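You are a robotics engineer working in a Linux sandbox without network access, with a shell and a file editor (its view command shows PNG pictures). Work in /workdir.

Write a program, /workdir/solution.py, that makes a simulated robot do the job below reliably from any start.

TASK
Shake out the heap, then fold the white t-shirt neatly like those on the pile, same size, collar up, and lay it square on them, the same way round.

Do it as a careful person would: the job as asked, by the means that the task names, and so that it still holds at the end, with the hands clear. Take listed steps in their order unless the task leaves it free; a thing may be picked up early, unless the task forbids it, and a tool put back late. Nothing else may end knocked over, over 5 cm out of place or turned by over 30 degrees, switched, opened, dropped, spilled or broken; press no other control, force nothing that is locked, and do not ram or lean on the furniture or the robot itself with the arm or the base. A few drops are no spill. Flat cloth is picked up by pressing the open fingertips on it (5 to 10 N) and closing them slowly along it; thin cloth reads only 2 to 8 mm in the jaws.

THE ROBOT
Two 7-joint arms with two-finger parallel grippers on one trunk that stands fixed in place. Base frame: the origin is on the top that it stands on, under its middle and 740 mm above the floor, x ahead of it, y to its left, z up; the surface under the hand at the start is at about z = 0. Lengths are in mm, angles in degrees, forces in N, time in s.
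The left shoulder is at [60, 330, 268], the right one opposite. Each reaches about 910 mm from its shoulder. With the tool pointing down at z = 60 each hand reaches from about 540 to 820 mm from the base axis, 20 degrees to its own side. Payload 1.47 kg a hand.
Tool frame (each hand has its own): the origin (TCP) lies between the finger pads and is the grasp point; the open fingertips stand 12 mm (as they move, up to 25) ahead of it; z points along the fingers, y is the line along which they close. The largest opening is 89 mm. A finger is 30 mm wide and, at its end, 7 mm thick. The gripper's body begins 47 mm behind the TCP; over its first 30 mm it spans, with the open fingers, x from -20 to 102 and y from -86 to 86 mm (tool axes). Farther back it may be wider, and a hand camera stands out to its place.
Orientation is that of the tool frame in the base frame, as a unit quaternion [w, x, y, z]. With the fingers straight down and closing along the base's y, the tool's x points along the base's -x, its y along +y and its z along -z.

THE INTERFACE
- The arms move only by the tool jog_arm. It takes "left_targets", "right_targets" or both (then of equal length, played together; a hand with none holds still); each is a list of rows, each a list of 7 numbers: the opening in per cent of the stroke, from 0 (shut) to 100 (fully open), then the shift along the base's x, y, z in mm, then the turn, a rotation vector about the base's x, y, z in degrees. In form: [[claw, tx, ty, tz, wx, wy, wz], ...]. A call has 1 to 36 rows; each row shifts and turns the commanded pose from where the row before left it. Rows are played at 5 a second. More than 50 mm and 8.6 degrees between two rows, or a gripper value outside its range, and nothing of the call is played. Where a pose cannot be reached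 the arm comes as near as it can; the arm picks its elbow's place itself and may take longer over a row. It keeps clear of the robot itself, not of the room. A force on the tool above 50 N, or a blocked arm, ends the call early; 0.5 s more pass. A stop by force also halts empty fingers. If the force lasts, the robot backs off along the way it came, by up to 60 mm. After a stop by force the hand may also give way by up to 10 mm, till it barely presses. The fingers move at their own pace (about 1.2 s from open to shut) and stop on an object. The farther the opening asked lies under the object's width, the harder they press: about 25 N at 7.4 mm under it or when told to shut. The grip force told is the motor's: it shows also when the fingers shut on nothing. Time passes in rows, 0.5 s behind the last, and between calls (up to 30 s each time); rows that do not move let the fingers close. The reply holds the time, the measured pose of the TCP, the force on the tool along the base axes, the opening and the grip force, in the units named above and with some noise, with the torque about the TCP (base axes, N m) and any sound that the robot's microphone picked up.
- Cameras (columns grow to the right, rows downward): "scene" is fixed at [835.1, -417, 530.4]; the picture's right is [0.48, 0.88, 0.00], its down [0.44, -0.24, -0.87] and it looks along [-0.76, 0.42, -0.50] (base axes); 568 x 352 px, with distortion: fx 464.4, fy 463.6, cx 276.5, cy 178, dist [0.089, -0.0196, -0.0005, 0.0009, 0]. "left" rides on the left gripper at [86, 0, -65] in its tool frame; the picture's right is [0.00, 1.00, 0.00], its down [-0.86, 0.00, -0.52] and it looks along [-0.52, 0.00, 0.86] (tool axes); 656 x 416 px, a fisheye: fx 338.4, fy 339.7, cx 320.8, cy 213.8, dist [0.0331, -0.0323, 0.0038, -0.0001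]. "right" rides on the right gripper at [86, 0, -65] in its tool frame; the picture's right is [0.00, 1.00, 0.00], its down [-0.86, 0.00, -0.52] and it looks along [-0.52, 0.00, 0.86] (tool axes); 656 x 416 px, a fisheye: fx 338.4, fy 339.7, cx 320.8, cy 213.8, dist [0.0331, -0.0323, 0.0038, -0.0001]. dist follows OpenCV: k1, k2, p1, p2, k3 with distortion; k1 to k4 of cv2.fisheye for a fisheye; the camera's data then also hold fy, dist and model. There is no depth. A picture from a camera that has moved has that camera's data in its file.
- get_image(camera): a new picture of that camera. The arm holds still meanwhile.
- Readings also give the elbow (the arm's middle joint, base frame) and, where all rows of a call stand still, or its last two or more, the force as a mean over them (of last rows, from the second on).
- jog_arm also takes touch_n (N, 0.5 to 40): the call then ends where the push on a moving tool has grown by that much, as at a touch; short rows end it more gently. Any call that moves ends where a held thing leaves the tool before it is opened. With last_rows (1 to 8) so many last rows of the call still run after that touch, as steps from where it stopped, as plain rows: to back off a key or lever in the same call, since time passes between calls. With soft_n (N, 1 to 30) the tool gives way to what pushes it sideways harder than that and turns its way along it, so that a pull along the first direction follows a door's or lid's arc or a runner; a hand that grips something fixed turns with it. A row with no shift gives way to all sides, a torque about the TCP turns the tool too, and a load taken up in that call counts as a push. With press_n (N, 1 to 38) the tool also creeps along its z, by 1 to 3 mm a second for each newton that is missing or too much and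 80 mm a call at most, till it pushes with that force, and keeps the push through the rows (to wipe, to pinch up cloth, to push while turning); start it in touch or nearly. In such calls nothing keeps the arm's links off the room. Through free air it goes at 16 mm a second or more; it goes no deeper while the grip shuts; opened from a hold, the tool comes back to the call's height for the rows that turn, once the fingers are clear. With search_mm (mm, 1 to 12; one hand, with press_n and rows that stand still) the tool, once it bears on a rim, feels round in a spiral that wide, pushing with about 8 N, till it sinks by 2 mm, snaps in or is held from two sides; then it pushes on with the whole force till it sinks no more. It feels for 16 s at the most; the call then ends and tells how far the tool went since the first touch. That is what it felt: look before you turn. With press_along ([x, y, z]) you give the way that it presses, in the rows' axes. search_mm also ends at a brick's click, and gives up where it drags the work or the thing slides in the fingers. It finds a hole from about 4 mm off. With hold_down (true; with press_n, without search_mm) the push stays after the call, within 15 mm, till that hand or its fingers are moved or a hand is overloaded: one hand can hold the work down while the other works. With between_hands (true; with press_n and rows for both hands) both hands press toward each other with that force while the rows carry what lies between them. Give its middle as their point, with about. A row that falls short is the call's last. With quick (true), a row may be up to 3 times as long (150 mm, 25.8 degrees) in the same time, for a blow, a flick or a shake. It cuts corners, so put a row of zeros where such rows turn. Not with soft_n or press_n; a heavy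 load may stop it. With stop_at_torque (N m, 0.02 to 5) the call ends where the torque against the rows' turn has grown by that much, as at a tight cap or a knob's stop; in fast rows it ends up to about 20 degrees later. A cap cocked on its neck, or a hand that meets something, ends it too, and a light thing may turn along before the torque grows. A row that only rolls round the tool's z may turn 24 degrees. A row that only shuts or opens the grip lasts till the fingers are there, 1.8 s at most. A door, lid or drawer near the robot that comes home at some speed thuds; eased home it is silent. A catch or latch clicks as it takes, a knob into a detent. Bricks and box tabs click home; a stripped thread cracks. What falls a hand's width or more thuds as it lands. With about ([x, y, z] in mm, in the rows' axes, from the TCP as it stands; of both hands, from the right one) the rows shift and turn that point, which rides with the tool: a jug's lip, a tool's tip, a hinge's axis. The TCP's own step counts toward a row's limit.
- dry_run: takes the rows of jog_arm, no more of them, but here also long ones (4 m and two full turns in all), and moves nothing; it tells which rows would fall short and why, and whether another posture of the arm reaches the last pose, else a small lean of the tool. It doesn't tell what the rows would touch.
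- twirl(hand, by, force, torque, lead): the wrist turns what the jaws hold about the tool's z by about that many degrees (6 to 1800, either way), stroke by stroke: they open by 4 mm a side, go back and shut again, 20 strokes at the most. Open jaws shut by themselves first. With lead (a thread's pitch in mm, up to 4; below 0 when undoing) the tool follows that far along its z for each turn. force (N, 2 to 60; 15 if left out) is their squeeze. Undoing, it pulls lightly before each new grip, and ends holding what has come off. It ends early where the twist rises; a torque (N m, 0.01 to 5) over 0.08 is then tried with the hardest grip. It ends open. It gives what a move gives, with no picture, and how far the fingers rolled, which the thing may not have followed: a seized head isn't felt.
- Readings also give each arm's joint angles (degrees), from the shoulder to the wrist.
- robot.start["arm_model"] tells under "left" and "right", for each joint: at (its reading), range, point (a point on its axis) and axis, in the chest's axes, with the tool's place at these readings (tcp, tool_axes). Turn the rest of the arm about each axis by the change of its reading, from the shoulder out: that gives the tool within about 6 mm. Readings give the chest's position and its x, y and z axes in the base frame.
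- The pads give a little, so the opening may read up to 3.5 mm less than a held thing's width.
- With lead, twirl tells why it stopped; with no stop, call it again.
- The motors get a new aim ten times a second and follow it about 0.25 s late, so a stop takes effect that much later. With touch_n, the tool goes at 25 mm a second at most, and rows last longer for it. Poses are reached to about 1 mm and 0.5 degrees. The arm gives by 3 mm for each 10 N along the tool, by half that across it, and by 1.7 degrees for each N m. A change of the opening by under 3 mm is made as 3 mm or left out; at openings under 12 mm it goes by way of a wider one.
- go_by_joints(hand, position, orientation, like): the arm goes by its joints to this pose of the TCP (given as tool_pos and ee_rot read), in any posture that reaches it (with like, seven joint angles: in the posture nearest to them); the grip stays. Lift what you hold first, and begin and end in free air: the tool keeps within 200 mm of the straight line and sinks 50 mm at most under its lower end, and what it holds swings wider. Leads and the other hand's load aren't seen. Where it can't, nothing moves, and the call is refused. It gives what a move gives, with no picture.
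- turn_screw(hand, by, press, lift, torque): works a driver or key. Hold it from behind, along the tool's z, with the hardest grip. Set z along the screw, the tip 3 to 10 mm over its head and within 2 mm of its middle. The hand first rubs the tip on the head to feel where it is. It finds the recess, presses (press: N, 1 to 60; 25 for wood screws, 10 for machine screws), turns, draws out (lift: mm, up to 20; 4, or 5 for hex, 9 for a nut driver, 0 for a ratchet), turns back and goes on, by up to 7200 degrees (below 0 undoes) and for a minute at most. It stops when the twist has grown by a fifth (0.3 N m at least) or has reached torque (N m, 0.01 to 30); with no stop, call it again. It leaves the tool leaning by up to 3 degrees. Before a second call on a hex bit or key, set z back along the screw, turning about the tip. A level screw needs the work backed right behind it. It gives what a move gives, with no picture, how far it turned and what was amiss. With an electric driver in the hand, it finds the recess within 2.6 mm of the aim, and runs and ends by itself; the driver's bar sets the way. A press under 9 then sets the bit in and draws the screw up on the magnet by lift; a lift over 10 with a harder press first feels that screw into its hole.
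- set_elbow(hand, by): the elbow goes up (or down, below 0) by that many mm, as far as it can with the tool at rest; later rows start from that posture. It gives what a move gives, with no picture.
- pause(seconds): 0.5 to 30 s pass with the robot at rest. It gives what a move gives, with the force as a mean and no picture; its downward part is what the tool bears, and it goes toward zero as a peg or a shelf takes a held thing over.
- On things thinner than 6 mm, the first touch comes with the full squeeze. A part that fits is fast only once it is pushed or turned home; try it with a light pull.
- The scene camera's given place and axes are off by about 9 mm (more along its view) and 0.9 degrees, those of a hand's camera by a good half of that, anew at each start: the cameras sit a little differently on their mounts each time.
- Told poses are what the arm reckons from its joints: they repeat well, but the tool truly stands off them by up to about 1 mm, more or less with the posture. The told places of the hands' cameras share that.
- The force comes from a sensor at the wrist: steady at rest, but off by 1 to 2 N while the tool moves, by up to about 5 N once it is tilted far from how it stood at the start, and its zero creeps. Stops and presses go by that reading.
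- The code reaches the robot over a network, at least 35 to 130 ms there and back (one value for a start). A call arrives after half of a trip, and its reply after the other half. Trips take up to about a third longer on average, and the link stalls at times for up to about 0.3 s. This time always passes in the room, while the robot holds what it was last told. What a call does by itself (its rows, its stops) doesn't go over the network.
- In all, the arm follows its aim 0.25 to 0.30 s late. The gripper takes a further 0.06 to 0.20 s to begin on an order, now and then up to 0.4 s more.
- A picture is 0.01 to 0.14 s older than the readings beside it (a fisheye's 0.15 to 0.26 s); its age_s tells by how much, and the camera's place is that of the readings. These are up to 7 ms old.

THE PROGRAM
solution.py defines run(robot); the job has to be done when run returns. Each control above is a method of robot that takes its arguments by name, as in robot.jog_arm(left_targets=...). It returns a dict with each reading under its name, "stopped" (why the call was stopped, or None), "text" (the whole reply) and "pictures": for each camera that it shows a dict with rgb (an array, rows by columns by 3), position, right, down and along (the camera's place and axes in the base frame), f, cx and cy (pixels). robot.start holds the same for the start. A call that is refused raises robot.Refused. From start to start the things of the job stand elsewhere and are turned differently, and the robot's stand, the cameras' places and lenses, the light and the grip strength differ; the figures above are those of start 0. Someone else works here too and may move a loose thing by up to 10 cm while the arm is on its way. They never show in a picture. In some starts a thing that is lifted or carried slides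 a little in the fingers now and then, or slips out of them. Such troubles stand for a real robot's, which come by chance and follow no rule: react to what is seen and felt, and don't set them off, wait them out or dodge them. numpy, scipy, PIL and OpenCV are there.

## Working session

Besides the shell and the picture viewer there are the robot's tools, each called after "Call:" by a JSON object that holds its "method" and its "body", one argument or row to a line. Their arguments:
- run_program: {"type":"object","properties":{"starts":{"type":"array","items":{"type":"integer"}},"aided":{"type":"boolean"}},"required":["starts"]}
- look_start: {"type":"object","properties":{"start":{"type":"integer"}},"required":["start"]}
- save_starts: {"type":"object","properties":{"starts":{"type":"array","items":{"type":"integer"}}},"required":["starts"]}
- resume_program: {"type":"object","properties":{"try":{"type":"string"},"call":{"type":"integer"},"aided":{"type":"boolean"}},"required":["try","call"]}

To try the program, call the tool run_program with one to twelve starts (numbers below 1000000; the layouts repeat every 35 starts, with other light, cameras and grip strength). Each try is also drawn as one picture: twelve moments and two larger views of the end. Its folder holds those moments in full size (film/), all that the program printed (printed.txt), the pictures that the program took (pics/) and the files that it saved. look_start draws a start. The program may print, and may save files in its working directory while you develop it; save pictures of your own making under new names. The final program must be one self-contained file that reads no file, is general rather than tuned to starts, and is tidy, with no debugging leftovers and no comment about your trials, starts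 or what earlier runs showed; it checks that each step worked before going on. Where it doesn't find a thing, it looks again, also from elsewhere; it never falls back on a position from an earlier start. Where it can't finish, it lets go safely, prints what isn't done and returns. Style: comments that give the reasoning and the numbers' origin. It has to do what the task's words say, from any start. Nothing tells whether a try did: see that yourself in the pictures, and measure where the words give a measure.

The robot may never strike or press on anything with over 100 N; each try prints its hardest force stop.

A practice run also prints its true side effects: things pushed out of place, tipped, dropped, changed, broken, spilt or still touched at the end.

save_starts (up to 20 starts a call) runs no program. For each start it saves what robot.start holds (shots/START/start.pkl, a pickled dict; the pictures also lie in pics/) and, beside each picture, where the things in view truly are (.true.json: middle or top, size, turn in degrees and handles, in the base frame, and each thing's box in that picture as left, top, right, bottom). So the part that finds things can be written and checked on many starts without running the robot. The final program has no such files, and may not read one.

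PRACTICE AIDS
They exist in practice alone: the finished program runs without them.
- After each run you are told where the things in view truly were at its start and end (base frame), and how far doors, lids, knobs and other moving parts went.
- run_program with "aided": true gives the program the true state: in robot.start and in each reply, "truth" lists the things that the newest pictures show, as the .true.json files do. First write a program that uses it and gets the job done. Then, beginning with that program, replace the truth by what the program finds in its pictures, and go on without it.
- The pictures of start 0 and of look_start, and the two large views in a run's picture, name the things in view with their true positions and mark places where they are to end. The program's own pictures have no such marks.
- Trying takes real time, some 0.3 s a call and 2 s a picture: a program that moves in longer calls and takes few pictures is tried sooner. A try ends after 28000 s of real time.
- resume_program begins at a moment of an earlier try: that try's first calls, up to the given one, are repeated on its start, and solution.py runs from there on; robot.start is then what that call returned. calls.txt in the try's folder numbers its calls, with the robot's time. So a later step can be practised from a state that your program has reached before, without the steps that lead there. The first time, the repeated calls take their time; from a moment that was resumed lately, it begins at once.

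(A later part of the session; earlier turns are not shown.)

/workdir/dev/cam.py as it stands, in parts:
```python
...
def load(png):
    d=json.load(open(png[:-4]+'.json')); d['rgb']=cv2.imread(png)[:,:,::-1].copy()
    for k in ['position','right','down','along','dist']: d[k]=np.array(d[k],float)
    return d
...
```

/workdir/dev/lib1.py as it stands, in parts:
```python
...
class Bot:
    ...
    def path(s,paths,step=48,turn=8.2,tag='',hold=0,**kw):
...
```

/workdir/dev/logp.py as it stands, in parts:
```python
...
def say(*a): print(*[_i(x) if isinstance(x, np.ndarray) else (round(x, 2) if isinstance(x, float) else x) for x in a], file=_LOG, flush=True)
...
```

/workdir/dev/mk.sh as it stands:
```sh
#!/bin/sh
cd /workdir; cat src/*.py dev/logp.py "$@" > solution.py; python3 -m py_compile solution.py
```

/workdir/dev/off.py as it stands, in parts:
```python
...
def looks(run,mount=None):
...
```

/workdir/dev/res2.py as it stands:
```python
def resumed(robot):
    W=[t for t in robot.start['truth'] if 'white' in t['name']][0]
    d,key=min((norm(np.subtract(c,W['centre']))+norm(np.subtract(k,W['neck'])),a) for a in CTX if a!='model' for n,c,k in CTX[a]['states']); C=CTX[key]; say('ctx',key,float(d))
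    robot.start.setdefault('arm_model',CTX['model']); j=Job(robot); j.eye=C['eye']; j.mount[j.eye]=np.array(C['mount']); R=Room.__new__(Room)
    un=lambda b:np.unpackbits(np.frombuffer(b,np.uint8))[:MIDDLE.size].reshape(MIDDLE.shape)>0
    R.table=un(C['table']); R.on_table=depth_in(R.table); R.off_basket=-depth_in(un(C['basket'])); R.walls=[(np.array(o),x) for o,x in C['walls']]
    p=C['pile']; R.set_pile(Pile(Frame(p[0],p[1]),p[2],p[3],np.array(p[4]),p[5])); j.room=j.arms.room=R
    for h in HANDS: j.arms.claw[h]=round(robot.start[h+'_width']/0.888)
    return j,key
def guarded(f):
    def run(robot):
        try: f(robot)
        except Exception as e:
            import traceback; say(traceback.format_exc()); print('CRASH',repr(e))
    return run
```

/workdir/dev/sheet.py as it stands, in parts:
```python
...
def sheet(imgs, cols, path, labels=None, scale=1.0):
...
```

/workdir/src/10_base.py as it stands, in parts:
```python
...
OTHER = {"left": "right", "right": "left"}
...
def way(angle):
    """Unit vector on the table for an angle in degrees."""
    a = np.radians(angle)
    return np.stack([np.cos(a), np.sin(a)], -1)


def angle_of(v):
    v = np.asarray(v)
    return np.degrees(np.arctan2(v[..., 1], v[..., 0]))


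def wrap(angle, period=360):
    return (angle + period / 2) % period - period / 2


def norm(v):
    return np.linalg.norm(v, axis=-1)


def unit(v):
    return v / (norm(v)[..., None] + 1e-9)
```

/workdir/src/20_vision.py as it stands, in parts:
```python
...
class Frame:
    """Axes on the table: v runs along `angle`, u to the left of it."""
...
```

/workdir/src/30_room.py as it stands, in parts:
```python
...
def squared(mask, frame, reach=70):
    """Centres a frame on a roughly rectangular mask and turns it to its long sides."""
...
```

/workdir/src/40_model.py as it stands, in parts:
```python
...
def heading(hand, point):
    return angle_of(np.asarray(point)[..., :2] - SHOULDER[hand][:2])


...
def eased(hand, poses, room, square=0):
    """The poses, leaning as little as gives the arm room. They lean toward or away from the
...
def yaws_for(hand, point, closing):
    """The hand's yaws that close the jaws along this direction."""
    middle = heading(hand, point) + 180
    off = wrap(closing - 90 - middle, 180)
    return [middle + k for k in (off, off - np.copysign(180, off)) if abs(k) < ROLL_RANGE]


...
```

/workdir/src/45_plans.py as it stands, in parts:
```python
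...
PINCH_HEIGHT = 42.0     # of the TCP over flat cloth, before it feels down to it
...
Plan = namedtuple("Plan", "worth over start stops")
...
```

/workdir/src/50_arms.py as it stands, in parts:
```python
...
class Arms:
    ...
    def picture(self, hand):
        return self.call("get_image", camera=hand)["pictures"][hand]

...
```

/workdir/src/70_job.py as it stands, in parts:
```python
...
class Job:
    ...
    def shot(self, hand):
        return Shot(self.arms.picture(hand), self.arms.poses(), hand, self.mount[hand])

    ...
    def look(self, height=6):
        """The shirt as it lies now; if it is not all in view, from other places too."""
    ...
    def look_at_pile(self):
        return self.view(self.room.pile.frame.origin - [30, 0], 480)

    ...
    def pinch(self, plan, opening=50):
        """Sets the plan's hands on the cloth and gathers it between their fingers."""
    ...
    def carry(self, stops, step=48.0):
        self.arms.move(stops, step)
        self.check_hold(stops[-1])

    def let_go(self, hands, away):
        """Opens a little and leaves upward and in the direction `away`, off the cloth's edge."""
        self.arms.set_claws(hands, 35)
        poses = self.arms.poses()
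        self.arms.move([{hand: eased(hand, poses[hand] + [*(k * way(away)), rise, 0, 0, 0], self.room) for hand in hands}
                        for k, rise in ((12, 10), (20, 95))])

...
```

```bash
cd /workdir && cat src/20_vision.py src/30_room.py; cat dev/logp.py dev/off.py dev/ctx.py
```

```text
# ---------------------------------------------------------------- pictures, as maps of the table
CELL = 2.0          # mm; about one pixel of a hand camera from the viewing height
GRID = np.stack(np.meshgrid(np.arange(-320, 1000, CELL), np.arange(-900, 900, CELL), indexing="ij"), -1)
# The table right in front of the robot, where its colour is sampled.
MIDDLE = (np.abs(GRID[..., 0] - 330) < 220) & (np.abs(GRID[..., 1]) < 380)


def sample(layer, points):
    """A map's values at points on the table."""
    at = (np.asarray(points, float) - GRID[0, 0]) / CELL
    values = ndi.map_coordinates(layer, at.reshape(-1, 2).T, output=float, order=1, mode="nearest")
    return values.reshape(at.shape[:-1])


def painted(polygon):
    """The map that is true inside a polygon."""
    layer = np.zeros(GRID.shape[:2], np.uint8)
    corners = (np.asarray(polygon) - GRID[0, 0])[:, ::-1] / CELL
    return cv2.fillPoly(layer, [np.round(16 * corners).astype(np.int32)], 1, shift=4) > 0


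def depth_in(mask):
    """Signed distance (mm) from a mask's edge, positive inside."""
    inside, outside = (cv2.distanceTransform(m.astype(np.uint8), cv2.DIST_L2, 5) for m in (mask, ~mask))
    return CELL * (inside - outside - 0.5 * np.sign(inside - outside))


def opened(mask, radius):
    """The mask without what is narrower than a disc of this radius (mm)."""
    size = 2 * int(radius / CELL) + 1
    disc = cv2.getStructuringElement(cv2.MORPH_ELLIPSE, (size, size))
    return cv2.morphologyEx(mask.astype(np.uint8), cv2.MORPH_OPEN, disc) > 0


def patches(mask, least=0.0):
    """The connected parts of at least this area (mm²), the largest first."""
    count, labels, stats, _ = cv2.connectedComponentsWithStats(mask.astype(np.uint8))
    areas = stats[1:, cv2.CC_STAT_AREA] * CELL ** 2
    return [labels == k + 1 for k in np.argsort(-areas) if areas[k] >= least]


def outline(mask):
    """Points along the outer edge of a mask."""
    edges = cv2.findContours(mask.astype(np.uint8), cv2.RETR_EXTERNAL, cv2.CHAIN_APPROX_NONE)[0]
    return max(edges, key=len)[:, 0, ::-1] * CELL + GRID[0, 0]


def hull(points):
    return cv2.convexHull(np.asarray(points, np.float32))[:, 0].astype(float)


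class Frame:
    """Axes on the table: v runs along `angle`, u to the left of it."""

    def __init__(self, origin, angle):
        self.origin, self.angle = np.asarray(origin, float), float(angle)
        self.along, self.side = way(angle), way(angle + 90)

    def at(self, u, v):
        u, v = np.broadcast_arrays(u, v)
        return self.origin + u[..., None] * self.side + v[..., None] * self.along

    def of(self, points):
        offset = np.asarray(points) - self.origin
        return offset @ self.side, offset @ self.along


class Shot:
    """A hand camera's picture. `mount` corrects the camera's told place (mm) and axes (degrees)."""

    def __init__(self, picture, poses, hand, mount):
        self.picture, self.poses, self.hand = picture, poses, hand
        self.told_axes = np.array([picture["right"], picture["down"], picture["along"]], float)
        self.place, self.axes = self.camera(mount)
        self.clear = self.unhidden(poses)

    def camera(self, mount):
        turn = Rotation.from_rotvec(mount[3:], degrees=True).as_matrix()
        return self.picture["position"] + mount[:3] @ self.told_axes, turn @ self.told_axes

    def remounted(self, mount):
        return Shot(self.picture, self.poses, self.hand, mount)

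    def pixels(self, points):
        """OpenCV's fisheye model."""
        p, k = self.picture, self.picture["dist"]
        local = (points - self.place) @ self.axes.T
        off_axis = norm(local[..., :2]) + 1e-9
        t = np.minimum(np.arctan2(off_axis, local[..., 2]), 1.3)
        bent = t * np.polyval([k[3], k[2], k[1], k[0], 1], t * t)
        return local[..., :2] * (bent / off_axis)[..., None] * [p["f"], p["fy"]] + [p["cx"], p["cy"]]

    def unhidden(self, poses):
        """The pixels that show neither the lens's rim nor the robot, which is as white as the shirt."""
        p = self.picture
        rows, columns = np.indices(p["rgb"].shape[:2])
        clear = (np.hypot(columns - p["cx"], rows - p["cy"]) < p["f"]).astype(np.uint8)
        balls = [([0, 0, z], MAST_RADIUS) for z in range(0, 400, 30)]
        for hand in HANDS:
            balls += [([*SHOULDER[hand][:2], z], 64 + z / 10) for z in range(0, 300, 30)]
            pose = poses[hand][None]
            arm = list(zip(arm_balls(hand, pose, *elbow_up(hand, pose)[:2])[0], BALL_RADII + 6))
            balls += arm[:5] if hand == self.hand else arm
        tool = rotation(poses[self.hand])
        balls += [(poses[self.hand][:3] + tool.apply([0, side * (50 + 0.1 * back), 4 - back]), 17)
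                  for side in (-1, 1) for back in range(0, 50, 8)]      # the open fingers
        for centre, radius in balls:
            centre = np.asarray(centre, float)
            if unit(centre - self.place) @ self.axes[2] > 0.3:
                size = p["f"] * np.arcsin(min(1, radius / norm(centre - self.place)))
                cv2.circle(clear, self.pixels(centre).astype(int).tolist(), int(1.1 * size), 0, -1)
        return clear

    def from_above(self, height):
        """Log colour of the plane at this height, and where that plane is in view."""
        points = np.concatenate([GRID, np.full(GRID.shape[:2] + (1,), height)], -1)
        at = self.pixels(points).astype(np.float32)
        colour = cv2.remap(self.picture["rgb"], at, None, cv2.INTER_CUBIC).astype(np.float32)
        seen = cv2.remap(self.clear, at, None, cv2.INTER_NEAREST) > 0
        return np.log(cv2.GaussianBlur(colour, (0, 0), 0.7) + 4), seen


class Map:
    """A shot seen from above, its colours taken relative to the bare table's.

    That cancels exposure, colour cast and the fall of the light, which differ between cameras."""

    def __init__(self, shot, height, table=MIDDLE):
        self.shot, self.height = shot, height
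        colour, self.seen = shot.from_above(height)
        x, y = (GRID[..., 0] - 350) / 400, GRID[..., 1] / 500
        terms = np.stack([np.ones_like(x), x, y, x * x, x * y, y * y], -1)
        used = (table & self.seen)[::4, ::4]
        known, values = terms[::4, ::4][used], colour[::4, ::4][used]
        # The table is darker than the shirts, so the fit starts from the darker samples.
        level, tint = values.mean(1), values[:, 0] - values[:, 2]
        low, high = np.percentile(level, [8, 45])
        bare = (level > low) & (level < high) & (np.abs(tint - np.median(tint)) < 0.1)
        for tolerance, order in ((0.2, 1), (0.15, 3), (0.12, 3), (0.1, 6), (0.09, 6), (0.08, 6)):
            fit = np.linalg.lstsq(known[bare, :order], values[bare], rcond=None)[0]
            bare = (np.abs(values - known[:, :order] @ fit) < tolerance).all(1)
        relative = colour - terms @ fit
        self.light = relative.min(-1)                       # table 0, grey shirt 0.3, white shirt 0.6
        self.warmth = relative[..., 0] - relative[..., 2]   # print -0.6, basket -0.45, wall 0.2, floor 0.43
        self.blue = self.seen & (self.warmth < -0.3)


# ---------------------------------------------------------------- the table and what stands on it
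PILE_TOP = 40.0     # two folded shirts; the cameras' fit and a touch before laying refine it


def table_outline(shots):
    """The table is the even, colourless ground; wall and floor are both warmer in tint."""
    found = np.zeros_like(MIDDLE)
    for shot in shots:
        table = MIDDLE
        for _ in range(2):      # the second pass takes the table's colour from all of it
            view = Map(shot, 0, table)
            even = np.abs(cv2.GaussianBlur(view.warmth, (0, 0), 2)) < 0.085
            parts = patches(opened(view.seen & even & (np.abs(view.light) < 0.3), 14))
            if not parts:
                raise Trouble("the table is not to be seen")
            table = max(parts, key=lambda part: (part & MIDDLE).sum())
        found |= table
    return cv2.approxPolyDP(hull(GRID[found]).astype(np.float32), 8, True)[:, 0].astype(float)


class Pile:
    """The top shirt of the pile: its frame lies at its middle, with v toward the collar."""

    def __init__(self, frame, width, length, ink, light):
        self.frame, self.width, self.length, self.ink, self.light = frame, width, length, ink, light
        self.hand = min(HANDS, key=lambda hand: norm(frame.origin - SHOULDER[hand][:2]))

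    def corners(self, margin=0.0):
        return self.frame.at(np.array([-1, 1, 1, -1]) * (self.width / 2 + margin),
                             np.array([-1, -1, 1, 1]) * (self.length / 2 + margin))


def print_dots(shot, near):
    """Middles of the dots of the pile's print, which is expected about `near`."""
    colour, seen = shot.from_above(PILE_TOP)
    area = norm(GRID - near) < 85
    if seen[area].mean() < 0.6:
        return np.zeros((0, 2))
    blueness = colour[..., 2] - colour[..., 0]
    blueness -= np.median(blueness[area & seen])
    dots = []
    for dot in patches((blueness > 0.22) & area & seen, 30):
        wider = ndi.binary_dilation(dot, iterations=2)
        if (area & seen)[wider].all():          # a dot that is cut off has no true middle
            weight = np.maximum(blueness - 0.1, 0) * wider
            dots.append(np.tensordot(weight, GRID, 2) / weight.sum())
    return np.reshape(dots, (-1, 2))


def find_pile(view, table):
    """An evenly grey rectangle with a blue print; the print lies toward the folded end."""
    inked = ndi.binary_dilation(view.blue, iterations=3)
    for dot in patches(view.blue & table, 200):
        if dot.sum() * CELL ** 2 > 2500:        # that is the basket
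            continue
        around = (norm(GRID - GRID[dot].mean(0)) < 60) & view.seen & ~inked
        if around.sum() < 1000:
            continue
        low, level, high = np.percentile(view.light[around], [20, 50, 80])
        if level < 0.12 or high - low > 0.15:   # bare table, or the folds of the heap
            continue
        cloth = view.seen & (view.light > level / 2) & (view.light < level + 0.2)
        cloth = ndi.binary_closing(cloth | (inked & (norm(GRID - GRID[dot].mean(0)) < 70)), iterations=3)
        for top in patches(opened(ndi.binary_fill_holes(cloth), 14), 30000):
            _, sides, turn = cv2.minAreaRect(outline(top).astype(np.float32))
            if not (top & dot).any() or top.sum() * CELL ** 2 < 0.85 * sides[0] * sides[1]:
                continue
            middle, ink = GRID[top].mean(0), GRID[top & view.blue].mean(0)
            to_collar = angle_of(middle - ink)
            frame, width, length = squared(top, Frame(middle, to_collar + wrap(turn - to_collar, 90)))
            if max(width, length) < 330:
                return Pile(frame, width, length, ink, level)
    return None


def extent(mask, frame, stations, across=True):
    """Where the mask begins and ends, along u at these v (or along v at these u)."""
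    run = np.arange(-600, 600.0)
    grid = (run[None], np.asarray(stations, float)[:, None])
    inside = sample(mask, frame.at(*(grid if across else grid[::-1]))) > 0.5
    met = np.where(inside.any(1), 0, np.nan)
    return met + run[inside.argmax(1)], met + run[::-1][inside[:, ::-1].argmax(1)]


def squared(mask, frame, reach=70):
    """Centres a frame on a roughly rectangular mask and turns it to its long sides."""
    stations = np.arange(-reach, reach + 1, 5.0)
    for _ in range(2):
        middle = np.mean(extent(mask, frame, stations), 0)
        met = np.isfinite(middle)
        slope, shift = np.polyfit(stations[met], middle[met], 1)
        start, end = (np.nanmedian(k) for k in extent(mask, frame, stations, across=False))
        frame = Frame(frame.at(shift, (start + end) / 2), frame.angle + np.degrees(np.arctan(slope)))
    left, right = extent(mask, frame, stations)
    return frame, np.nanmedian(right - left), end - start


def camera_mount(sightings):
    """Fits a hand camera's true place to its sightings of the print's dots, [(shot, dots)].

    The told place is off by some 5 mm and 0.5 degrees, which makes 12 mm on the table. With
    the true one, the dots come out at the same points from wherever they are seen. Gives None
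    if they don't, as when the pile was moved meanwhile."""
    first = sightings[0][1]
    start = np.column_stack([first, np.full(len(first), PILE_TOP)])
    rays = []
    for shot, dots in sightings:
        shifted = dots - dots.mean(0) + first.mean(0)
        matched = dots[norm(first[:, None] - shifted).argmin(1)]
        rays.append(unit((np.column_stack([matched, start[:, 2]]) - shot.place) @ shot.axes.T))

    def misfit(values):
        mount, rise, shifts = values[:6], values[6], values[7:].reshape(-1, 2)
        points = start + np.column_stack([shifts, np.full(len(start), rise)])
        errors = [mount / [4, 4, 9, 0.5, 0.5, 0.5], [rise / 10]]
        for (shot, _), ray in zip(sightings, rays):
            place, axes = shot.camera(mount)
            errors.append((unit((points - place) @ axes.T) - ray).ravel() / 0.002)  # 0.7 pixels
        return np.concatenate(errors)

    fit = least_squares(misfit, np.zeros(7 + first.size))
    FITS.append(fit)
    return fit.x[:6] if np.abs(fit.fun[7:]).max() < 4 else None


FITS = []


class Room:
    """The table, the walls at its edges, the basket and the pile."""

    def __init__(self, shots):
        corners = table_outline(shots)
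        self.table = painted(corners)
        self.on_table = depth_in(self.table)
        views = [Map(shot, 0, self.table) for shot in shots]
        self.walls = [wall for a, b in zip(corners, np.roll(corners, -1, 0))
                      for wall in self.wall_at(a, b, corners.mean(0), views)]
        # Nothing is known of the room behind the table, so that is shunned like a wall.
        self.walls.append((way(180), max(-corners[:, 0].min(), 115)))       # 115: the robot's own feet
        # The basket's rim is displaced outward in these maps, so its patch covers all of it.
        basket = np.zeros_like(self.table)
        for view in views:
            for patch in patches(opened(view.blue & (self.on_table > -40), 10), 5000):
                basket |= painted(hull(GRID[patch]))
        self.off_basket = -depth_in(basket) if basket.any() else np.full(basket.shape, 999.0)
        self.pile = self.off_pile = self.off_tall = self.free = self.airy = self.workable = None

    @staticmethod
    def wall_at(a, b, middle, views):
        """A wall at a long edge of the table shows as a light, slightly warm strip beyond it.

        The floor is much warmer (0.38 and up), and what lies below the table is darker."""
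        outward = way(angle_of(b - a) + 90)
        outward *= np.sign((a - middle) @ outward)
        if norm(b - a) < 250 or max(SHOULDER[hand][:2] @ outward for hand in HANDS) > a @ outward - 160:
            return []           # the arms could not work with a wall that near
        beyond = np.linspace(a, b, 40)[:, None] + np.arange(20, 90, 10)[:, None] * outward
        seen, warmth, light = np.array([[sample(layer, beyond) for layer in (view.seen, view.warmth, view.light)]
                                        for view in views]).swapaxes(0, 1)
        shown = (seen > 0.5) & (warmth > 0.1)       # not so where the arms or the basket hide the edge
        if shown.any(0).mean() < 0.35 or np.median(warmth[shown]) > 0.34 or np.median(light[shown]) < -0.08:
            return []
        return [(outward, a @ outward - 10)]        # switches stand out from it

    def set_pile(self, pile):
        """Notes the pile, and with it how much room there is (mm) at each point of the table."""
        self.pile = pile
        self.off_pile = -depth_in(painted(pile.corners(8)))
        reach = [norm(GRID - SHOULDER[hand][:2]) for hand in HANDS]
        self.off_tall = np.minimum.reduce([reach[0] - 65, reach[1] - 65, norm(GRID) - MAST_RADIUS,
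                                           self.gap(GRID, 0 * reach[0])])
        # Where cloth may lie: a little of it may reach past an open edge.
        self.free = np.minimum.reduce([self.on_table + 45, self.off_pile, self.off_tall])
        # Where it may hang: over the table, in case it slips out.
        self.airy = np.minimum(self.on_table + 30, self.off_tall)
        # Where it can be pinched: an upright hand needs 70 mm round it and reaches 715 mm.
        self.workable = np.minimum.reduce([self.on_table - 5, self.off_pile - 15, self.off_tall - 70,
                                           715 - np.minimum(*reach), GRID[..., 0] - 60])

    def gap(self, flat, height):
        """Distance of points from the walls and the basket (100 mm high)."""
        basket = np.hypot(np.maximum(sample(self.off_basket, flat), 0), np.maximum(height - 100, 0))
        return np.minimum.reduce([basket] + [offset - flat @ outward for outward, offset in self.walls])

    def over_pile(self, flat, height):
        return np.hypot(np.maximum(sample(self.off_pile, flat), 0), np.maximum(height - PILE_TOP, 0))


# ---- development only: log of calls with truth
import time as _time, pickle as _pickle
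_T0 = _time.time(); _LOG = open('log.txt', 'w'); TRUTH = {}; _N = [0]; _SAVED = []
def _i(v): return str([round(float(x)) for x in np.ravel(v)]).replace(' ', '')
def say(*a): print(*[_i(x) if isinstance(x, np.ndarray) else (round(x, 2) if isinstance(x, float) else x) for x in a], file=_LOG, flush=True)
def _truth(r):
    for t in r.get('truth', []): TRUTH[t['name'].split()[-2] if 'shirt' in t['name'] else t['name']] = t
_call = Arms.call
def _logged(self, control, **k):
    import inspect
    if not _N[0]: _truth(self.robot.start)
    who = [f.function for f in inspect.stack()[1:7] if f.function not in ('jog', 'move', 'call', 'set_claws', 'picture', 'run', '<module>')][:2]
    try: r = _call(self, control, **k)
    except Exception as e:
        say('REFUSED', control, who, str(e)[:300]); raise
    _N[0] += 1; _truth(r); R = self.reading
    if control == 'get_image':
        W = TRUTH.get('white')
        say(f"{_N[0]} t={R['time']:.0f} pic {k['camera']}", *(['own', _i(W['own_corners'][0]), _i(W['own_corners'][1]), _i(W['own_corners'][2]), _i(W['own_corners'][3]), 'neck', _i(W['neck']), 'top', W['top_z']] if W and 'own_corners' in W else []))
        _SAVED.append(dict(n=_N[0], cam=k['camera'], truth=dict(TRUTH), poses=self.poses()))
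        _pickle.dump(_SAVED, open('looks.pkl', 'wb'))
    else:
        say(f"{_N[0]} [{_time.time()-_T0:.0f}] t={R['time']:.0f} {'<'.join(who)}", *[f"{h[0].upper()}{_i(self.pose(h))} w{R[h+'_width']} F{_i(R[h+'_contact_force'])} e{norm(elbow_up(h,self.pose(h)[None])[0][0]-R[h+'_elbow']):.0f}" for h in HANDS], r['stopped'] or '', *[l[:80] for l in r['text'].split('\n') if 'out of reach' in l])
    return r
Arms.call = _logged

_shot = Job.shot
def _shot2(self, hand):
    s = _shot(self, hand); _SAVED[-1]['mount'] = self.mount[hand].copy(); _pickle.dump(_SAVED, open('looks.pkl', 'wb')); return s
Job.shot = _shot2
import sys,glob,pickle,json,numpy as np,cv2,types,os
sys.path.insert(0,'/workdir/dev')
from cam import load; from sheet import sheet
S=types.ModuleType('S'); exec(compile(''.join(open(f).read() for f in sorted(glob.glob('/workdir/src/*.py'))),'ALL','exec'),S.__dict__)
def looks(run,mount=None):
    L=pickle.load(open(run+'/looks.pkl','rb'))
    fs=[f for f in sorted(glob.glob(run+'/pics/*.png')) if not os.path.basename(f).startswith('000')]
    assert len(fs)>=len(L),(len(fs),len(L))
    fs=fs[-len(L):] if len(fs)>len(L) else fs
    for l,f in zip(L,fs):
        l['file']=f
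        if l['cam']!='scene':
            m=l.get('mount',np.zeros(6)) if mount is None else mount[l['cam']]
            l['shot']=S.Shot(load(f),l['poses'],l['cam'],m)
    return L
def crop(im,box):
    x0,x1,y0,y1=box; g=S.GRID[0,0]
    return im[int((x0-g[0])/2):int((x1-g[0])/2),int((y0-g[1])/2):int((y1-g[1])/2)]
def colour(shot,z=0,dim=True):
    c,seen=shot.from_above(z); im=(np.exp(c)-4).clip(0,255).astype(np.uint8)[:,:,::-1].copy()
    if dim: im[~seen]//=3
    return im
def px(p): return np.round((np.asarray(p)-S.GRID[0,0])[...,::-1]/2).astype(np.int32)
def poly(im,P,c,closed=True): cv2.polylines(im,[px(P)],closed,c,1)
def dot(im,p,c,r=3): cv2.circle(im,px(p[:2]).tolist(),r,c,-1)
def cont(im,m,c): cv2.drawContours(im,cv2.findContours(m.astype(np.uint8),cv2.RETR_LIST,cv2.CHAIN_APPROX_NONE)[0],-1,c,1)
NAMES='u1 u2 elb f1 f2 f3 wr fl g190 g140 b+ b- cam fin+ fin-'.split()
def why(tracks,room,post=None):
    out=[]; B={}
    for h in S.HANDS:
        P=tracks[h]; e,w,sp=post[h] if post else S.elbow_up(h,P); b=S.arm_balls(h,P,e,w); B[h]=b; fl,z=b[...,:2],b[...,2]
        if len(P)<2: continue
        G={'mast':S.norm(fl)-S.MAST_RADIUS,'room':room.gap(fl,z),'pile':room.over_pile(fl,z)}
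        for side in S.HANDS:
            c=np.hypot(S.norm(fl-S.SHOULDER[side][:2]),np.maximum(z-268,0))-60
            if side==h: c[:,:7]=np.inf
            G['col'+side[0]]=c
        zz=z.copy(); zz[:,-2:]=999; G['table']=zz
        for n,g in G.items():
            g=g-S.BALL_RADII; i,k=np.unravel_index(g.argmin(),g.shape); out.append((g.min(),f'{h[0]}:{n}:{NAMES[k]}@{i}/{len(P)}'))
        i=sp.argmin(); out.append((sp[i]+10,f'{h[0]}:limit@{i}/{len(P)}{P[i].round().astype(int).tolist()}'))
    g=S.norm(B['left'][:,:,None]-B['right'][:,None])-S.BALL_RADII[:,None]-S.BALL_RADII; i,a,b=np.unravel_index(g.argmin(),g.shape); out.append((g.min(),f'pair:{NAMES[a]}-{NAMES[b]}@{i}/{len(g)}'))
    return [f'{g:.0f} {n}' for g,n in sorted(out) if g<=5]
import sys,zlib,base64; sys.path.insert(0,'/workdir/dev')
from off import *
D={}
for a in sys.argv[1:]:
    k,s=a.split(':'); run=f'runs/{k}_start{s}'; L=looks(run); eye=L[-1]['cam']; m=L[-1]['mount']
    i=[n for n,l in enumerate(L) if abs(l['poses'][eye][4]+8)<7 and abs(l['poses'][eye][2]-500)<3][0]
    first=[l for l in L if l['cam']==eye][0]['shot'].remounted(m); R=S.Room([L[i+1]['shot'],L[i]['shot'],first]); P=S.find_pile(S.Map(L[i+1]['shot'],40,R.table),R.table)
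    D[a]=dict(eye=eye,mount=m.tolist(),table=np.packbits(R.table).tobytes(),basket=np.packbits(R.off_basket<0).tobytes(),walls=[(o.tolist(),float(d)) for o,d in R.walls],
      pile=(P.frame.origin.tolist(),P.frame.angle,float(P.width),float(P.length),P.ink.tolist(),float(P.light)),states=[(l['n'],l['truth']['white']['centre'],l['truth']['white']['neck']) for l in L if 'white' in l['truth']])
D['model']=pickle.load(open('shots/0/start.pkl','rb'))['arm_model']
open('dev/ctxdata.py','w').write('\nimport base64,zlib\nCTX=eval(zlib.decompress(base64.b64decode(%r)).decode())\n'%base64.b64encode(zlib.compress(repr(D).encode(),9)))
```

```bash
cd /workdir && export OMP_NUM_THREADS=1 OPENBLAS_NUM_THREADS=1 && python3 dev/fin.py 017 2,4,5,10,11; ls runs/017_start11 runs/017_start11/film; python3 -c "
import json;print(json.dumps(json.load(open('shots/11/pics/000_scene.true.json')))[:2500])" 
```

```text
2 u [  96. -122.  -64.   81.] v [-111.  -30.  135.   95.] top 107.0 {'lies_open': 0.25}
4 u [  60. -107. -109.  119.] v [-102.  -46.  122.  115.] top 112.0 {'lies_open': 0.27}
5 u [  85. -139.  -42.   81.] v [-96. -15. 144.  81.] top 101.0 {'lies_open': 0.25}
10 u [  87. -111. -114.   74.] v [-96. -54. 129.  92.] top 108.0 {'lies_open': 0.26}
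11 u [  91.  -78. -104.   63.] v [-75. -79. 127. 104.] top 100.0 {'lies_open': 0.24}
runs/017_start11:
calls.txt
film
film.png
log.txt
looks.pkl
pics
printed.txt
solution.py

runs/017_start11/film:
00_0s.png
01_20s.png
02_41s.png
03_60s.png
04_84s.png
05_103s.png
06_132s.png
07_157s.png
08_202s.png
09_238s.png
10_281s.png
11_323s.png
{"time_s": 0.0, "things": [{"name": "white t-shirt", "centre": [386.0, -70.0, 36.0], "corners": [[467.0, -18.0, 3.0], [369.0, 50.0, 6.0], [286.0, -85.0, 12.0], [408.0, -170.0, 14.0]], "top_z": 113.0, "own_corners": [[399.0, -139.0, 2.0], [369.0, -94.0, 2.0], [384.0, 38.0, 1.0], [463.0, -97.0, 11.0]], "lies_open": 0.16, "neck": [393.0, -32.0, 40.0], "box": [244, 225, 336, 293]}, {"name": "folded grey t-shirt", "centre": [406.0, -427.0, 31.0], "size": [215.0, 244.0, 21.0], "yaw": 95.0, "tilt": 0, "foot_top_z": [21.0, 41.0], "box": [65, 245, 174, 346]}, {"name": "folded black t-shirt", "centre": [404.0, -422.0, 10.0], "size": [215.0, 244.0, 21.0], "yaw": 92.0, "tilt": 0, "foot_top_z": [-2.0, 22.0], "box": [71, 253, 178, 353]}]}
```

View /workdir/out/a.png

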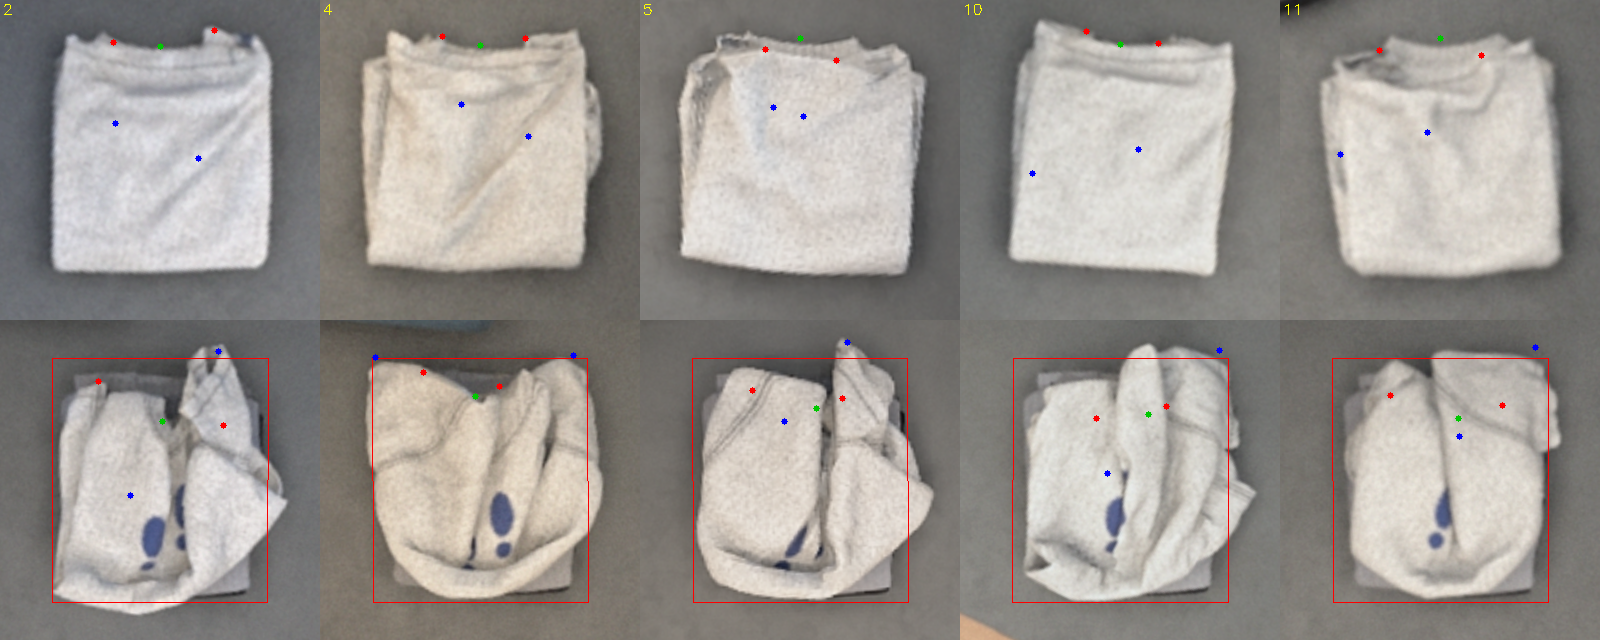

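View /workdir/runs/017_start11/film.png

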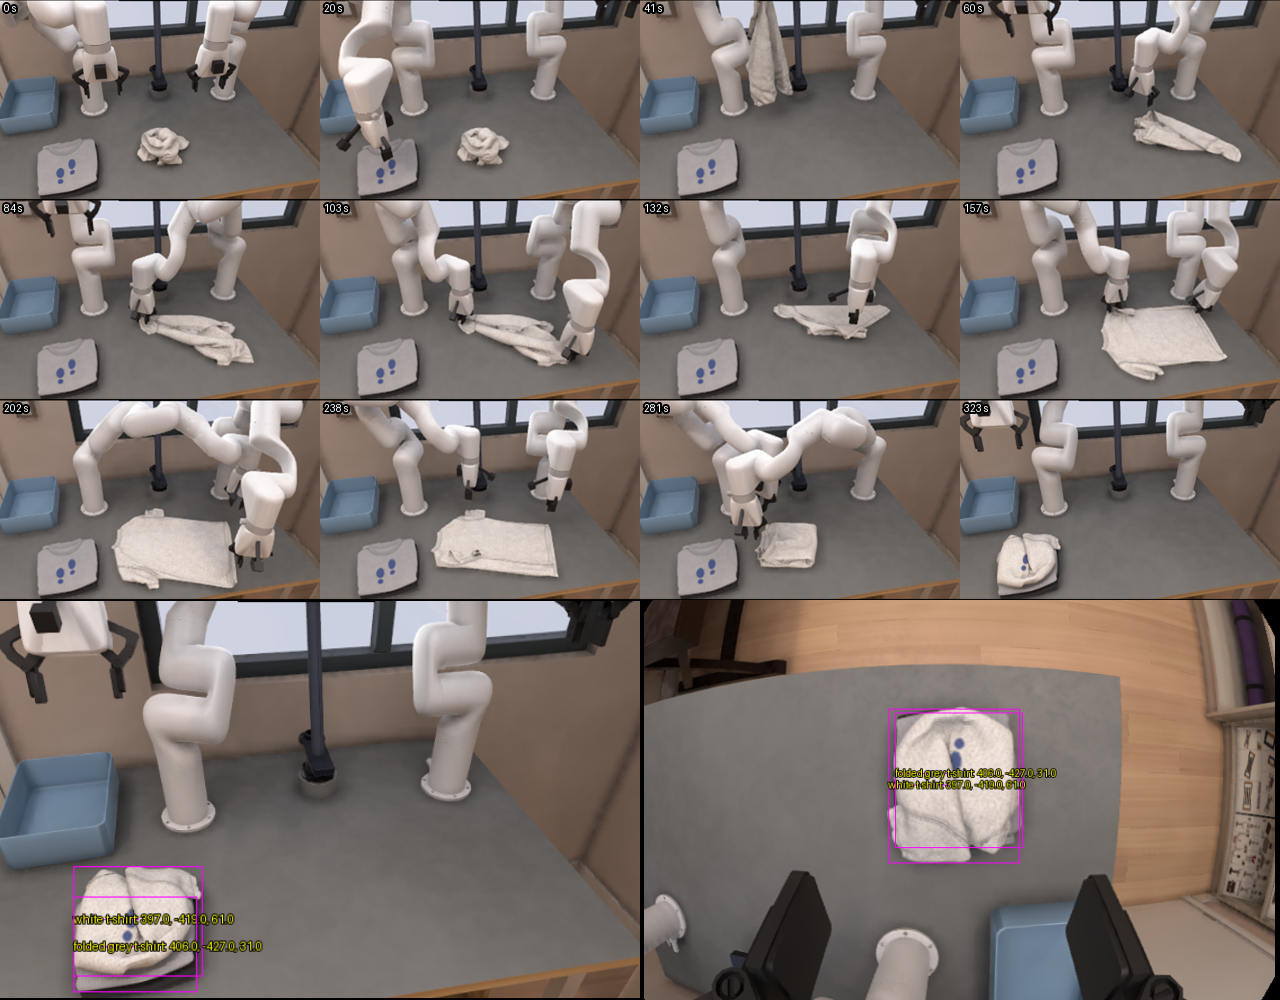

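```bash
cd /workdir && python3 - <<'E'
import json,glob,numpy as np
rows=[]
for s in range(35):
    T={}
    for f in glob.glob(f'shots/{s}/pics/*.true.json'):
        for t in json.load(open(f))['things']: T[t['name']]=t
    g=T.get('folded grey t-shirt')
    if not g: print(s,'no pile'); continue
    c=np.array(g['centre'][:2]); a=np.radians(g['yaw']+90); v=np.array([np.cos(a),np.sin(a)]); u=np.array([-v[1],v[0]])
    far=np.array([60,330]) if c[1]<0 else np.array([60,-330])
    sd=np.sign((far-c)@u)
    d=lambda uu,vv: int(np.linalg.norm(c+sd*uu*u+vv*v-far))
    rows.append((d(90,0),s,c.tolist(),round((g['yaw']+90)%360),d(90,105),d(90,-105)))
for r in sorted(rows): print(r)
E
```

```text
(627, 22, [341.0, -323.0], 183, 593, 675)
(698, 15, [395.0, -379.0], 189, 672, 738)
(705, 1, [398.0, -379.0], 180, 661, 761)
(709, 12, [424.0, -369.0], 180, 661, 768)
(710, 6, [330.0, 410.0], 311, 659, 771)
(726, 26, [442.0, -376.0], 178, 673, 790)
(728, 10, [403.0, -413.0], 206, 738, 733)
(729, 28, [343.0, 423.0], 308, 674, 794)
(733, 30, [333.0, 437.0], 315, 690, 789)
(738, 34, [467.0, -385.0], 190, 705, 783)
(746, 29, [438.0, -409.0], 187, 712, 792)
(748, 11, [406.0, -427.0], 185, 715, 793)
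(748, 14, [376.0, -427.0], 168, 687, 817)
(751, 16, [395.0, -410.0], 159, 674, 835)
(753, 27, [329.0, 457.0], 313, 704, 813)
(754, 21, [427.0, -411.0], 172, 694, 823)
(761, 8, [423.0, -436.0], 190, 737, 798)
(770, 7, [382.0, -460.0], 180, 732, 819)
(770, 32, [337.0, -465.0], 164, 708, 840)
(774, 2, [388.0, -466.0], 187, 750, 811)
(788, 20, [435.0, -452.0], 178, 740, 846)
(800, 31, [483.0, -449.0], 193, 775, 837)
(801, 24, [481.0, -446.0], 184, 759, 854)
(802, 18, [367.0, -487.0], 164, 738, 874)
(807, 3, [452.0, -454.0], 169, 741, 880)
(823, 5, [360.0, -525.0], 177, 785, 872)
(824, 25, [455.0, -481.0], 177, 773, 884)
(825, 13, [503.0, -459.0], 182, 778, 883)
(826, 9, [447.0, -481.0], 170, 765, 896)
(836, 0, [448.0, -506.0], 187, 806, 877)
(839, 19, [454.0, -498.0], 176, 788, 900)
(851, 17, [474.0, -506.0], 182, 809, 903)
(886, 33, [477.0, -551.0], 193, 868, 917)
(887, 4, [367.0, -596.0], 186, 869, 918)
(905, 23, [488.0, -553.0], 175, 851, 967)
```

```bash
cd /workdir && grep -n -A60 "^99 " runs/017_start11/log.txt | cut -c1-210 | grep -v "set_claws\|travel" | head -50; grep -n "packet" runs/017_start*/log.txt
```

```text
125:99 t=208 pic right own [288,252,7] [587,146,15] [483,-174,1] [140,-88,8] neck [296,-245,2] top 31.0
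126-state 0.95 ['draw', 'draw', 'spread', 'spread', 'hem']
127-   flat? 7.72 15.94 488.64
128-flap 1 [194,335,169,40] [131,117]
129-  pinch 19.02 ('r', [529, -165, 42, 251, 0, 0]) ('l', [599, 122, 42, 71, 0, 0])
132-102 [945] t=216 pinch<turn_over L[599,122,130,71,0,0] w44.4 F[0,0,0] e4 R[529,-165,130,251,0,0] w44.4 F[0,0,0] e0 
133-103 [947] t=217 pinch<turn_over L[599,122,42,71,0,0] w44.4 F[0,0,0] e5 R[528,-165,42,251,0,0] w44.4 F[0,0,0] e0 
134-104 [958] t=219 pinch<turn_over L[600,122,25,71,0,0] w45.3 F[-2,1,8] e6 R[530,-165,27,251,0,0] w44.7 F[-1,-1,7] e1 
135-105 [972] t=221 pinch<turn_over L[601,121,27,71,0,0] w2.4 F[-1,0,7] e6 R[530,-163,29,252,0,0] w3.6 F[-1,1,7] e1 
136-106 [989] t=223 carry<turn_over L[499,156,33,71,8,-2] w2.4 F[0,0,1] e4 R[408,-127,33,251,14,-9] w3.6 F[1,0,1] e1 
137-107 [998] t=225 let_go<turn_over L[499,156,32,71,8,-2] w30.3 F[0,1,0] e4 R[408,-127,33,251,14,-9] w30.9 F[0,0,0] e1 
138-108 [1005] t=226 let_go<turn_over L[480,163,126,71,8,-2] w30.3 F[0,1,0] e0 R[388,-121,127,251,14,-9] w30.9 F[0,0,0] e7 
141-111 [1014] t=232 hold_eye<view L[381,330,520,180,5,0] w30.9 F[-1,0,0] e1 R[300,0,630,180,28,5] w88.8 F[0,0,0] e2 
142-112 t=232 pic right own [308,250,6] [519,186,14] [445,-167,21] [140,-88,8] neck [311,-246,2] top 46.0
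143-one flap [284,286] wanted [277,281]
144-flap -1 [184,370,136,21] [83,74]
145-  pinch 23.22 ('r', [145, -72, 42, 252, 0, 0]) ('l', [301, 243, 42, 72, 0, 0])
148-115 [1023] t=240 pinch<turn_over L[302,244,130,72,0,0] w44.7 F[0,1,0] e2 R[145,-73,130,252,0,0] w44.4 F[0,0,0] e2 
149-116 [1025] t=241 pinch<turn_over L[300,244,42,71,0,0] w44.7 F[0,1,0] e3 R[145,-72,43,251,0,0] w44.4 F[0,0,0] e2 
150-117 [1032] t=243 pinch<turn_over L[302,243,25,71,0,0] w44.7 F[0,1,5] e2 R[146,-72,26,251,0,0] w45.3 F[1,-1,7] e2 
151-118 [1039] t=244 pinch<turn_over L[304,242,27,71,0,-1] w2.4 F[1,0,7] e3 R[146,-70,28,251,0,0] w3.9 F[1,0,6] e2 
152-119 [1052] t=247 carry<turn_over L[414,206,33,72,-19,7] w2.4 F[0,0,0] e3 R[338,-138,35,252,-19,6] w3.6 F[0,0,0] e23 
153-120 [1057] t=248 let_go<turn_over L[414,206,33,72,-19,7] w30.3 F[-1,0,1] e3 R[338,-138,35,252,-19,6] w30.9 F[0,0,0] e23 
154-121 [1062] t=250 let_go<turn_over L[433,200,128,72,-19,6] w30.3 F[0,1,0] e1 R[356,-145,131,252,-19,6] w30.9 F[1,0,0] e13 
157-124 [1071] t=257 hold_eye<view L[380,330,520,180,5,0] w30.3 F[-1,1,0] e0 R[300,0,630,180,29,5] w88.5 F[0,0,0] e0 
158-125 t=257 pic right own [413,206,13] [507,193,14] [445,-163,21] [347,-151,12] neck [309,-242,2] top 46.0
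159-strip [206,221,223,227,231,229] wanted [203,206,210,213,215,216] out 3.73 len 485.24
160-  pinch -1.13 ('r', [380, 235, 42, 317, 20, -19]) ('l', [537, 183, 42, 162, -13, 4])
164-129 [1081] t=266 pinch<turn_over L[537,184,130,162,-13,4] w44.4 F[0,0,0] e2 R[380,235,130,317,20,-19] w44.7 F[0,0,0] e3 
165-130 [1087] t=268 pinch<turn_over L[537,182,42,161,-13,5] w44.4 F[0,0,0] e3 R[380,236,43,316,20,-19] w44.7 F[0,0,0] e4 
166-131 [1101] t=270 pinch<turn_over L[538,182,29,161,-13,4] w45.3 F[-2,0,7] e2 R[380,237,31,317,20,-19] w45.3 F[-1,-1,7] e5 
167-132 [1115] t=272 pinch<turn_over L[540,181,30,161,-13,5] w2.7 F[-1,-2,8] e3 R[380,237,32,317,20,-19] w2.1 F[-1,0,7] e4 
168-133 [1147] t=277 carry<turn_over L[393,-242,43,162,2,8] w2.7 F[0,0,0] e15 R[238,-192,41,316,8,-15] w2.1 F[0,0,0] e13 
169-134 [1157] t=280 let_go<turn_over L[394,-243,43,162,2,8] w30.9 F[0,0,0] e15 R[238,-192,41,316,8,-15] w30.9 F[0,0,0] e13 
170-135 [1163] t=281 let_go<turn_over L[386,-261,136,162,5,3] w30.9 F[0,0,-1] e15 R[231,-212,136,316,8,-15] w30.9 F[0,0,0] e33 
174-139 [1168] t=289 hold_eye<view L[380,330,520,180,5,0] w30.9 F[0,0,0] e0 R[376,-420,480,180,25,0] w88.8 F[0,0,0] e3 
175-140 t=289 pic right own [279,-198,6] [372,-238,27] [445,-155,20] [356,-145,8] neck [311,-228,2] top 42.0
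177-142 t=292 pic right own [279,-198,6] [372,-238,27] [445,-155,20] [356,-145,8] neck [311,-228,2] top 42.0
178-packet [352,-114] 255.25 226.0 228.0 out [5,2,3,11]
179-  pinch 15.81 ('r', [378, -17, 46, 165, 0, 0])
181-144 [1178] t=296 pinch<stack L[380,330,520,180,5,0] w30.9 F[0,0,0] e0 R[378,-17,134,165,0,0] w62.7 F[0,0,0] e1 
182-145 [1180] t=297 pinch<stack L[380,330,520,180,5,0] w30.9 F[0,0,0] e0 R[378,-16,47,165,0,0] w62.7 F[0,0,0] e1 
183-146 [1191] t=299 pinch<stack L[380,330,520,180,5,0] w30.9 F[0,0,0] e0 R[378,-17,26,165,0,0] w62.7 F[0,0,1] e1 
184-147 [1210] t=302 pinch<stack L[380,330,520,180,5,0] w30.9 F[0,1,0] e0 R[379,-16,29,165,0,0] w4.8 F[0,0,7] e1 
185-148 [1244] t=308 carry<stack L[380,330,520,180,5,0] w30.9 F[0,0,0] e0 R[464,-426,364,250,0,0] w4.8 F[0,0,-1] e55 
runs/017_start10/log.txt:196:packet [320,130] 109.6 213.0 226.0 out [2,2,1,14]
runs/017_start11/log.txt:178:packet [352,-114] 255.25 226.0 228.0 out [5,2,3,11]
runs/017_start2/log.txt:359:packet [341,126] 114.6 216.0 225.0 out [2,1,1,19]
runs/017_start4/log.txt:303:packet [305,-95] 259.53 232.0 223.0 out [5,4,3,22]
runs/017_start5/log.txt:377:packet [320,-100] 259.5 233.0 228.0 out [6,4,2,8]
```

```bash
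cd /workdir && cat > dev/lib2.py <<'E'
def trail(c0,a0,c1,a1,L,k0=0.4,k1=0.6,n=24):
    d=norm(c1-c0); P=np.array([c0,c0+k0*d*way(a0),c1-k1*d*way(a1),c1]); t=np.linspace(0,1,n)[:,None]
    c=(1-t)**3*P[0]+3*t*(1-t)**2*P[1]+3*t*t*(1-t)*P[2]+t**3*P[3]; D=np.diff(P,axis=0); T=unit((1-t)**2*D[0]+2*t*(1-t)*D[1]+t*t*D[2])
    return c+L*T, np.unwrap(angle_of(T),period=360)
def grab(j,hand,point,closing,opening,other,yaw=None,ground=4,turn=0):
    ys=yaws_for(hand,point,closing); mid=heading(hand,point)+180; y=min(ys,key=lambda y:abs(y+turn/2-mid)) if yaw is None else yaw
    st=np.array([*point,ground+PINCH_HEIGHT,y,0,0]); ov=eased(hand,st+[0,0,90,0,0,0],j.room)
    j.pinch(Plan(0,{hand:ov,OTHER[hand]:np.array(other,float)},{hand:st},[]),opening); return y
def top(j,guess,z=16):
    cloth=j.look(z); P,w,l=squared(cloth.mask,Frame(cloth.middle,guess)); say('packet',P.origin,P.angle,w,l); return P,w,l
E
cat > dev/e19.py <<'E'
@guarded
def run(robot):
    j,key=resumed(robot); A=j.arms; h='right'; rest=[380,330,520,180,5,0]
    P=Frame([352,-114],255); l=228; w=226
    y=grab(j,h,P.at(0,14-l/2),P.angle,70,rest)
    p=P.at(0,14-l/2)
    j.carry([{h:np.array([*(p+k*way(75)),z,y,0,0])} for k,z in ((25,50),(230,50),(255,35))],30); j.let_go([h],75)
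    P,w,l=top(j,255)
    pile=j.room.pile.frame; a1=pile.angle+90; a0=P.angle-90
    p=P.at(-(w/2-14),0); turn=wrap(a1-a0)
    y=grab(j,h,p,a0,70,[420,330,330,262,-6,-40],turn=turn)
    pts,ang=trail(P.origin,a0,pile.origin,a1,w/2-14,0.25,0.7)
    s=(pts-pile.origin)@way(a1)
    z=np.interp(s,[-260,-140,-60,60,w/2-14],[60,150,160,110,41+33]); z[0]=40
    st=[{h:np.array([*q,zz,y+a-ang[0],0,0])} for q,zz,a in zip(pts,z,ang)]
    say(np.column_stack([pts,z,ang]))
    cuts=[0]+[int(np.argmax(s>k))+1 for k in (-330,-200,-110,-20)]+[len(st)]
    for a,b in zip(cuts,cuts[1:]):
        j.carry(st[a:b],25); j.shot('left'); A.picture('scene')
    j.let_go([h],a1); j.look_at_pile(); A.picture('scene')
E
cat > dev/pics.py <<'E'
import sys; sys.path.insert(0,'/workdir/dev')
from off import *
from fin import local,marks
# all pictures of a run, each cropped about the shirt's true centre
run=sorted(glob.glob('/workdir/runs/*'))[-1] if len(sys.argv)<2 or sys.argv[1]=='-' else glob.glob(f'/workdir/runs/{sys.argv[1]}*')[0]
L=looks(run); cams=sys.argv[2].split(',') if len(sys.argv)>2 else ['left','right','scene']; ims=[]; N=int(sys.argv[3]) if len(sys.argv)>3 else 240
for l in L:
    if l['cam'] not in cams: continue
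    p=load(l['file']); c=np.array(l['truth']['white']['centre'],float); q=np.array([p['right'],p['down'],p['along']])@(c-p['position']); r=np.hypot(*q[:2]); t=np.arctan2(r,q[2])
    at=np.array([p['cx'],p['cy']])+p['f']*q[:2]/r*(np.tan(t) if l['cam']=='scene' else t); half=p['f']*200/np.linalg.norm(q)
    im=cv2.imread(l['file']); k=N/2/half*(1 if l['cam']=='scene' else -1); im=cv2.warpAffine(im,np.array([[k,0,N/2-k*at[0]],[0,k,N/2-k*at[1]]]),(N,N),flags=cv2.INTER_CUBIC).astype(float)
    im=np.clip(im*min(1.8,230/np.percentile(im,99)),0,255).astype(np.uint8).copy(); cv2.putText(im,str(l['n'])+l['cam'][0],(2,14),0,.5,(0,255,255),1); ims.append(im)
sheet(ims,min(len(ims),1600//N),'/workdir/out/a.png')
W=L[-1]['truth']; print({k:(v['centre'],v.get('yaw'),v.get('top_z')) for k,v in W.items()})
E
dev/mk.sh dev/ctxdata.py dev/res2.py dev/lib2.py dev/e19.py
```

```text
(no output)
```

Call:
{"method": "resume_program", "body": {
  "try": "017_start11",
  "call": 142,
  "aided": true
}}

```text
start 11: the program ran to its end; ended at 331 s after 24 calls; force stops 0; side effects: shirt is still touched; picture: runs/021_start11/film.png
truly, at the start (base frame, mm): white t-shirt middle [386.0, -70.0, 36.0], its own corners (two of the hem, then the upper outer ends) [[399.0, -139.0, 2.0], [369.0, -94.0, 2.0], [384.0, 38.0, 1.0], [463.0, -97.0, 11.0]], the middle of its top edge [393.0, -32.0, 40.0], 16% lying open; folded grey t-shirt middle [406.0, -427.0, 31.0], turned 95.0 degrees; folded black t-shirt middle [404.0, -422.0, 10.0], turned 92.0 degrees
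truly, at the end (base frame, mm): white t-shirt middle [378.0, -192.0, 42.0], its own corners (two of the hem, then the upper outer ends) [[476.0, -222.0, 60.0], [486.0, -134.0, 22.0], [381.0, -101.0, 21.0], [394.0, -192.0, 20.0]], the middle of its top edge [498.0, -197.0, 16.0], 23% lying open; folded grey t-shirt middle [406.0, -427.0, 31.0], turned 95.0 degrees; folded black t-shirt middle [404.0, -422.0, 10.0], turned 92.0 degrees
CRASH Trouble('an arm would touch something')
```

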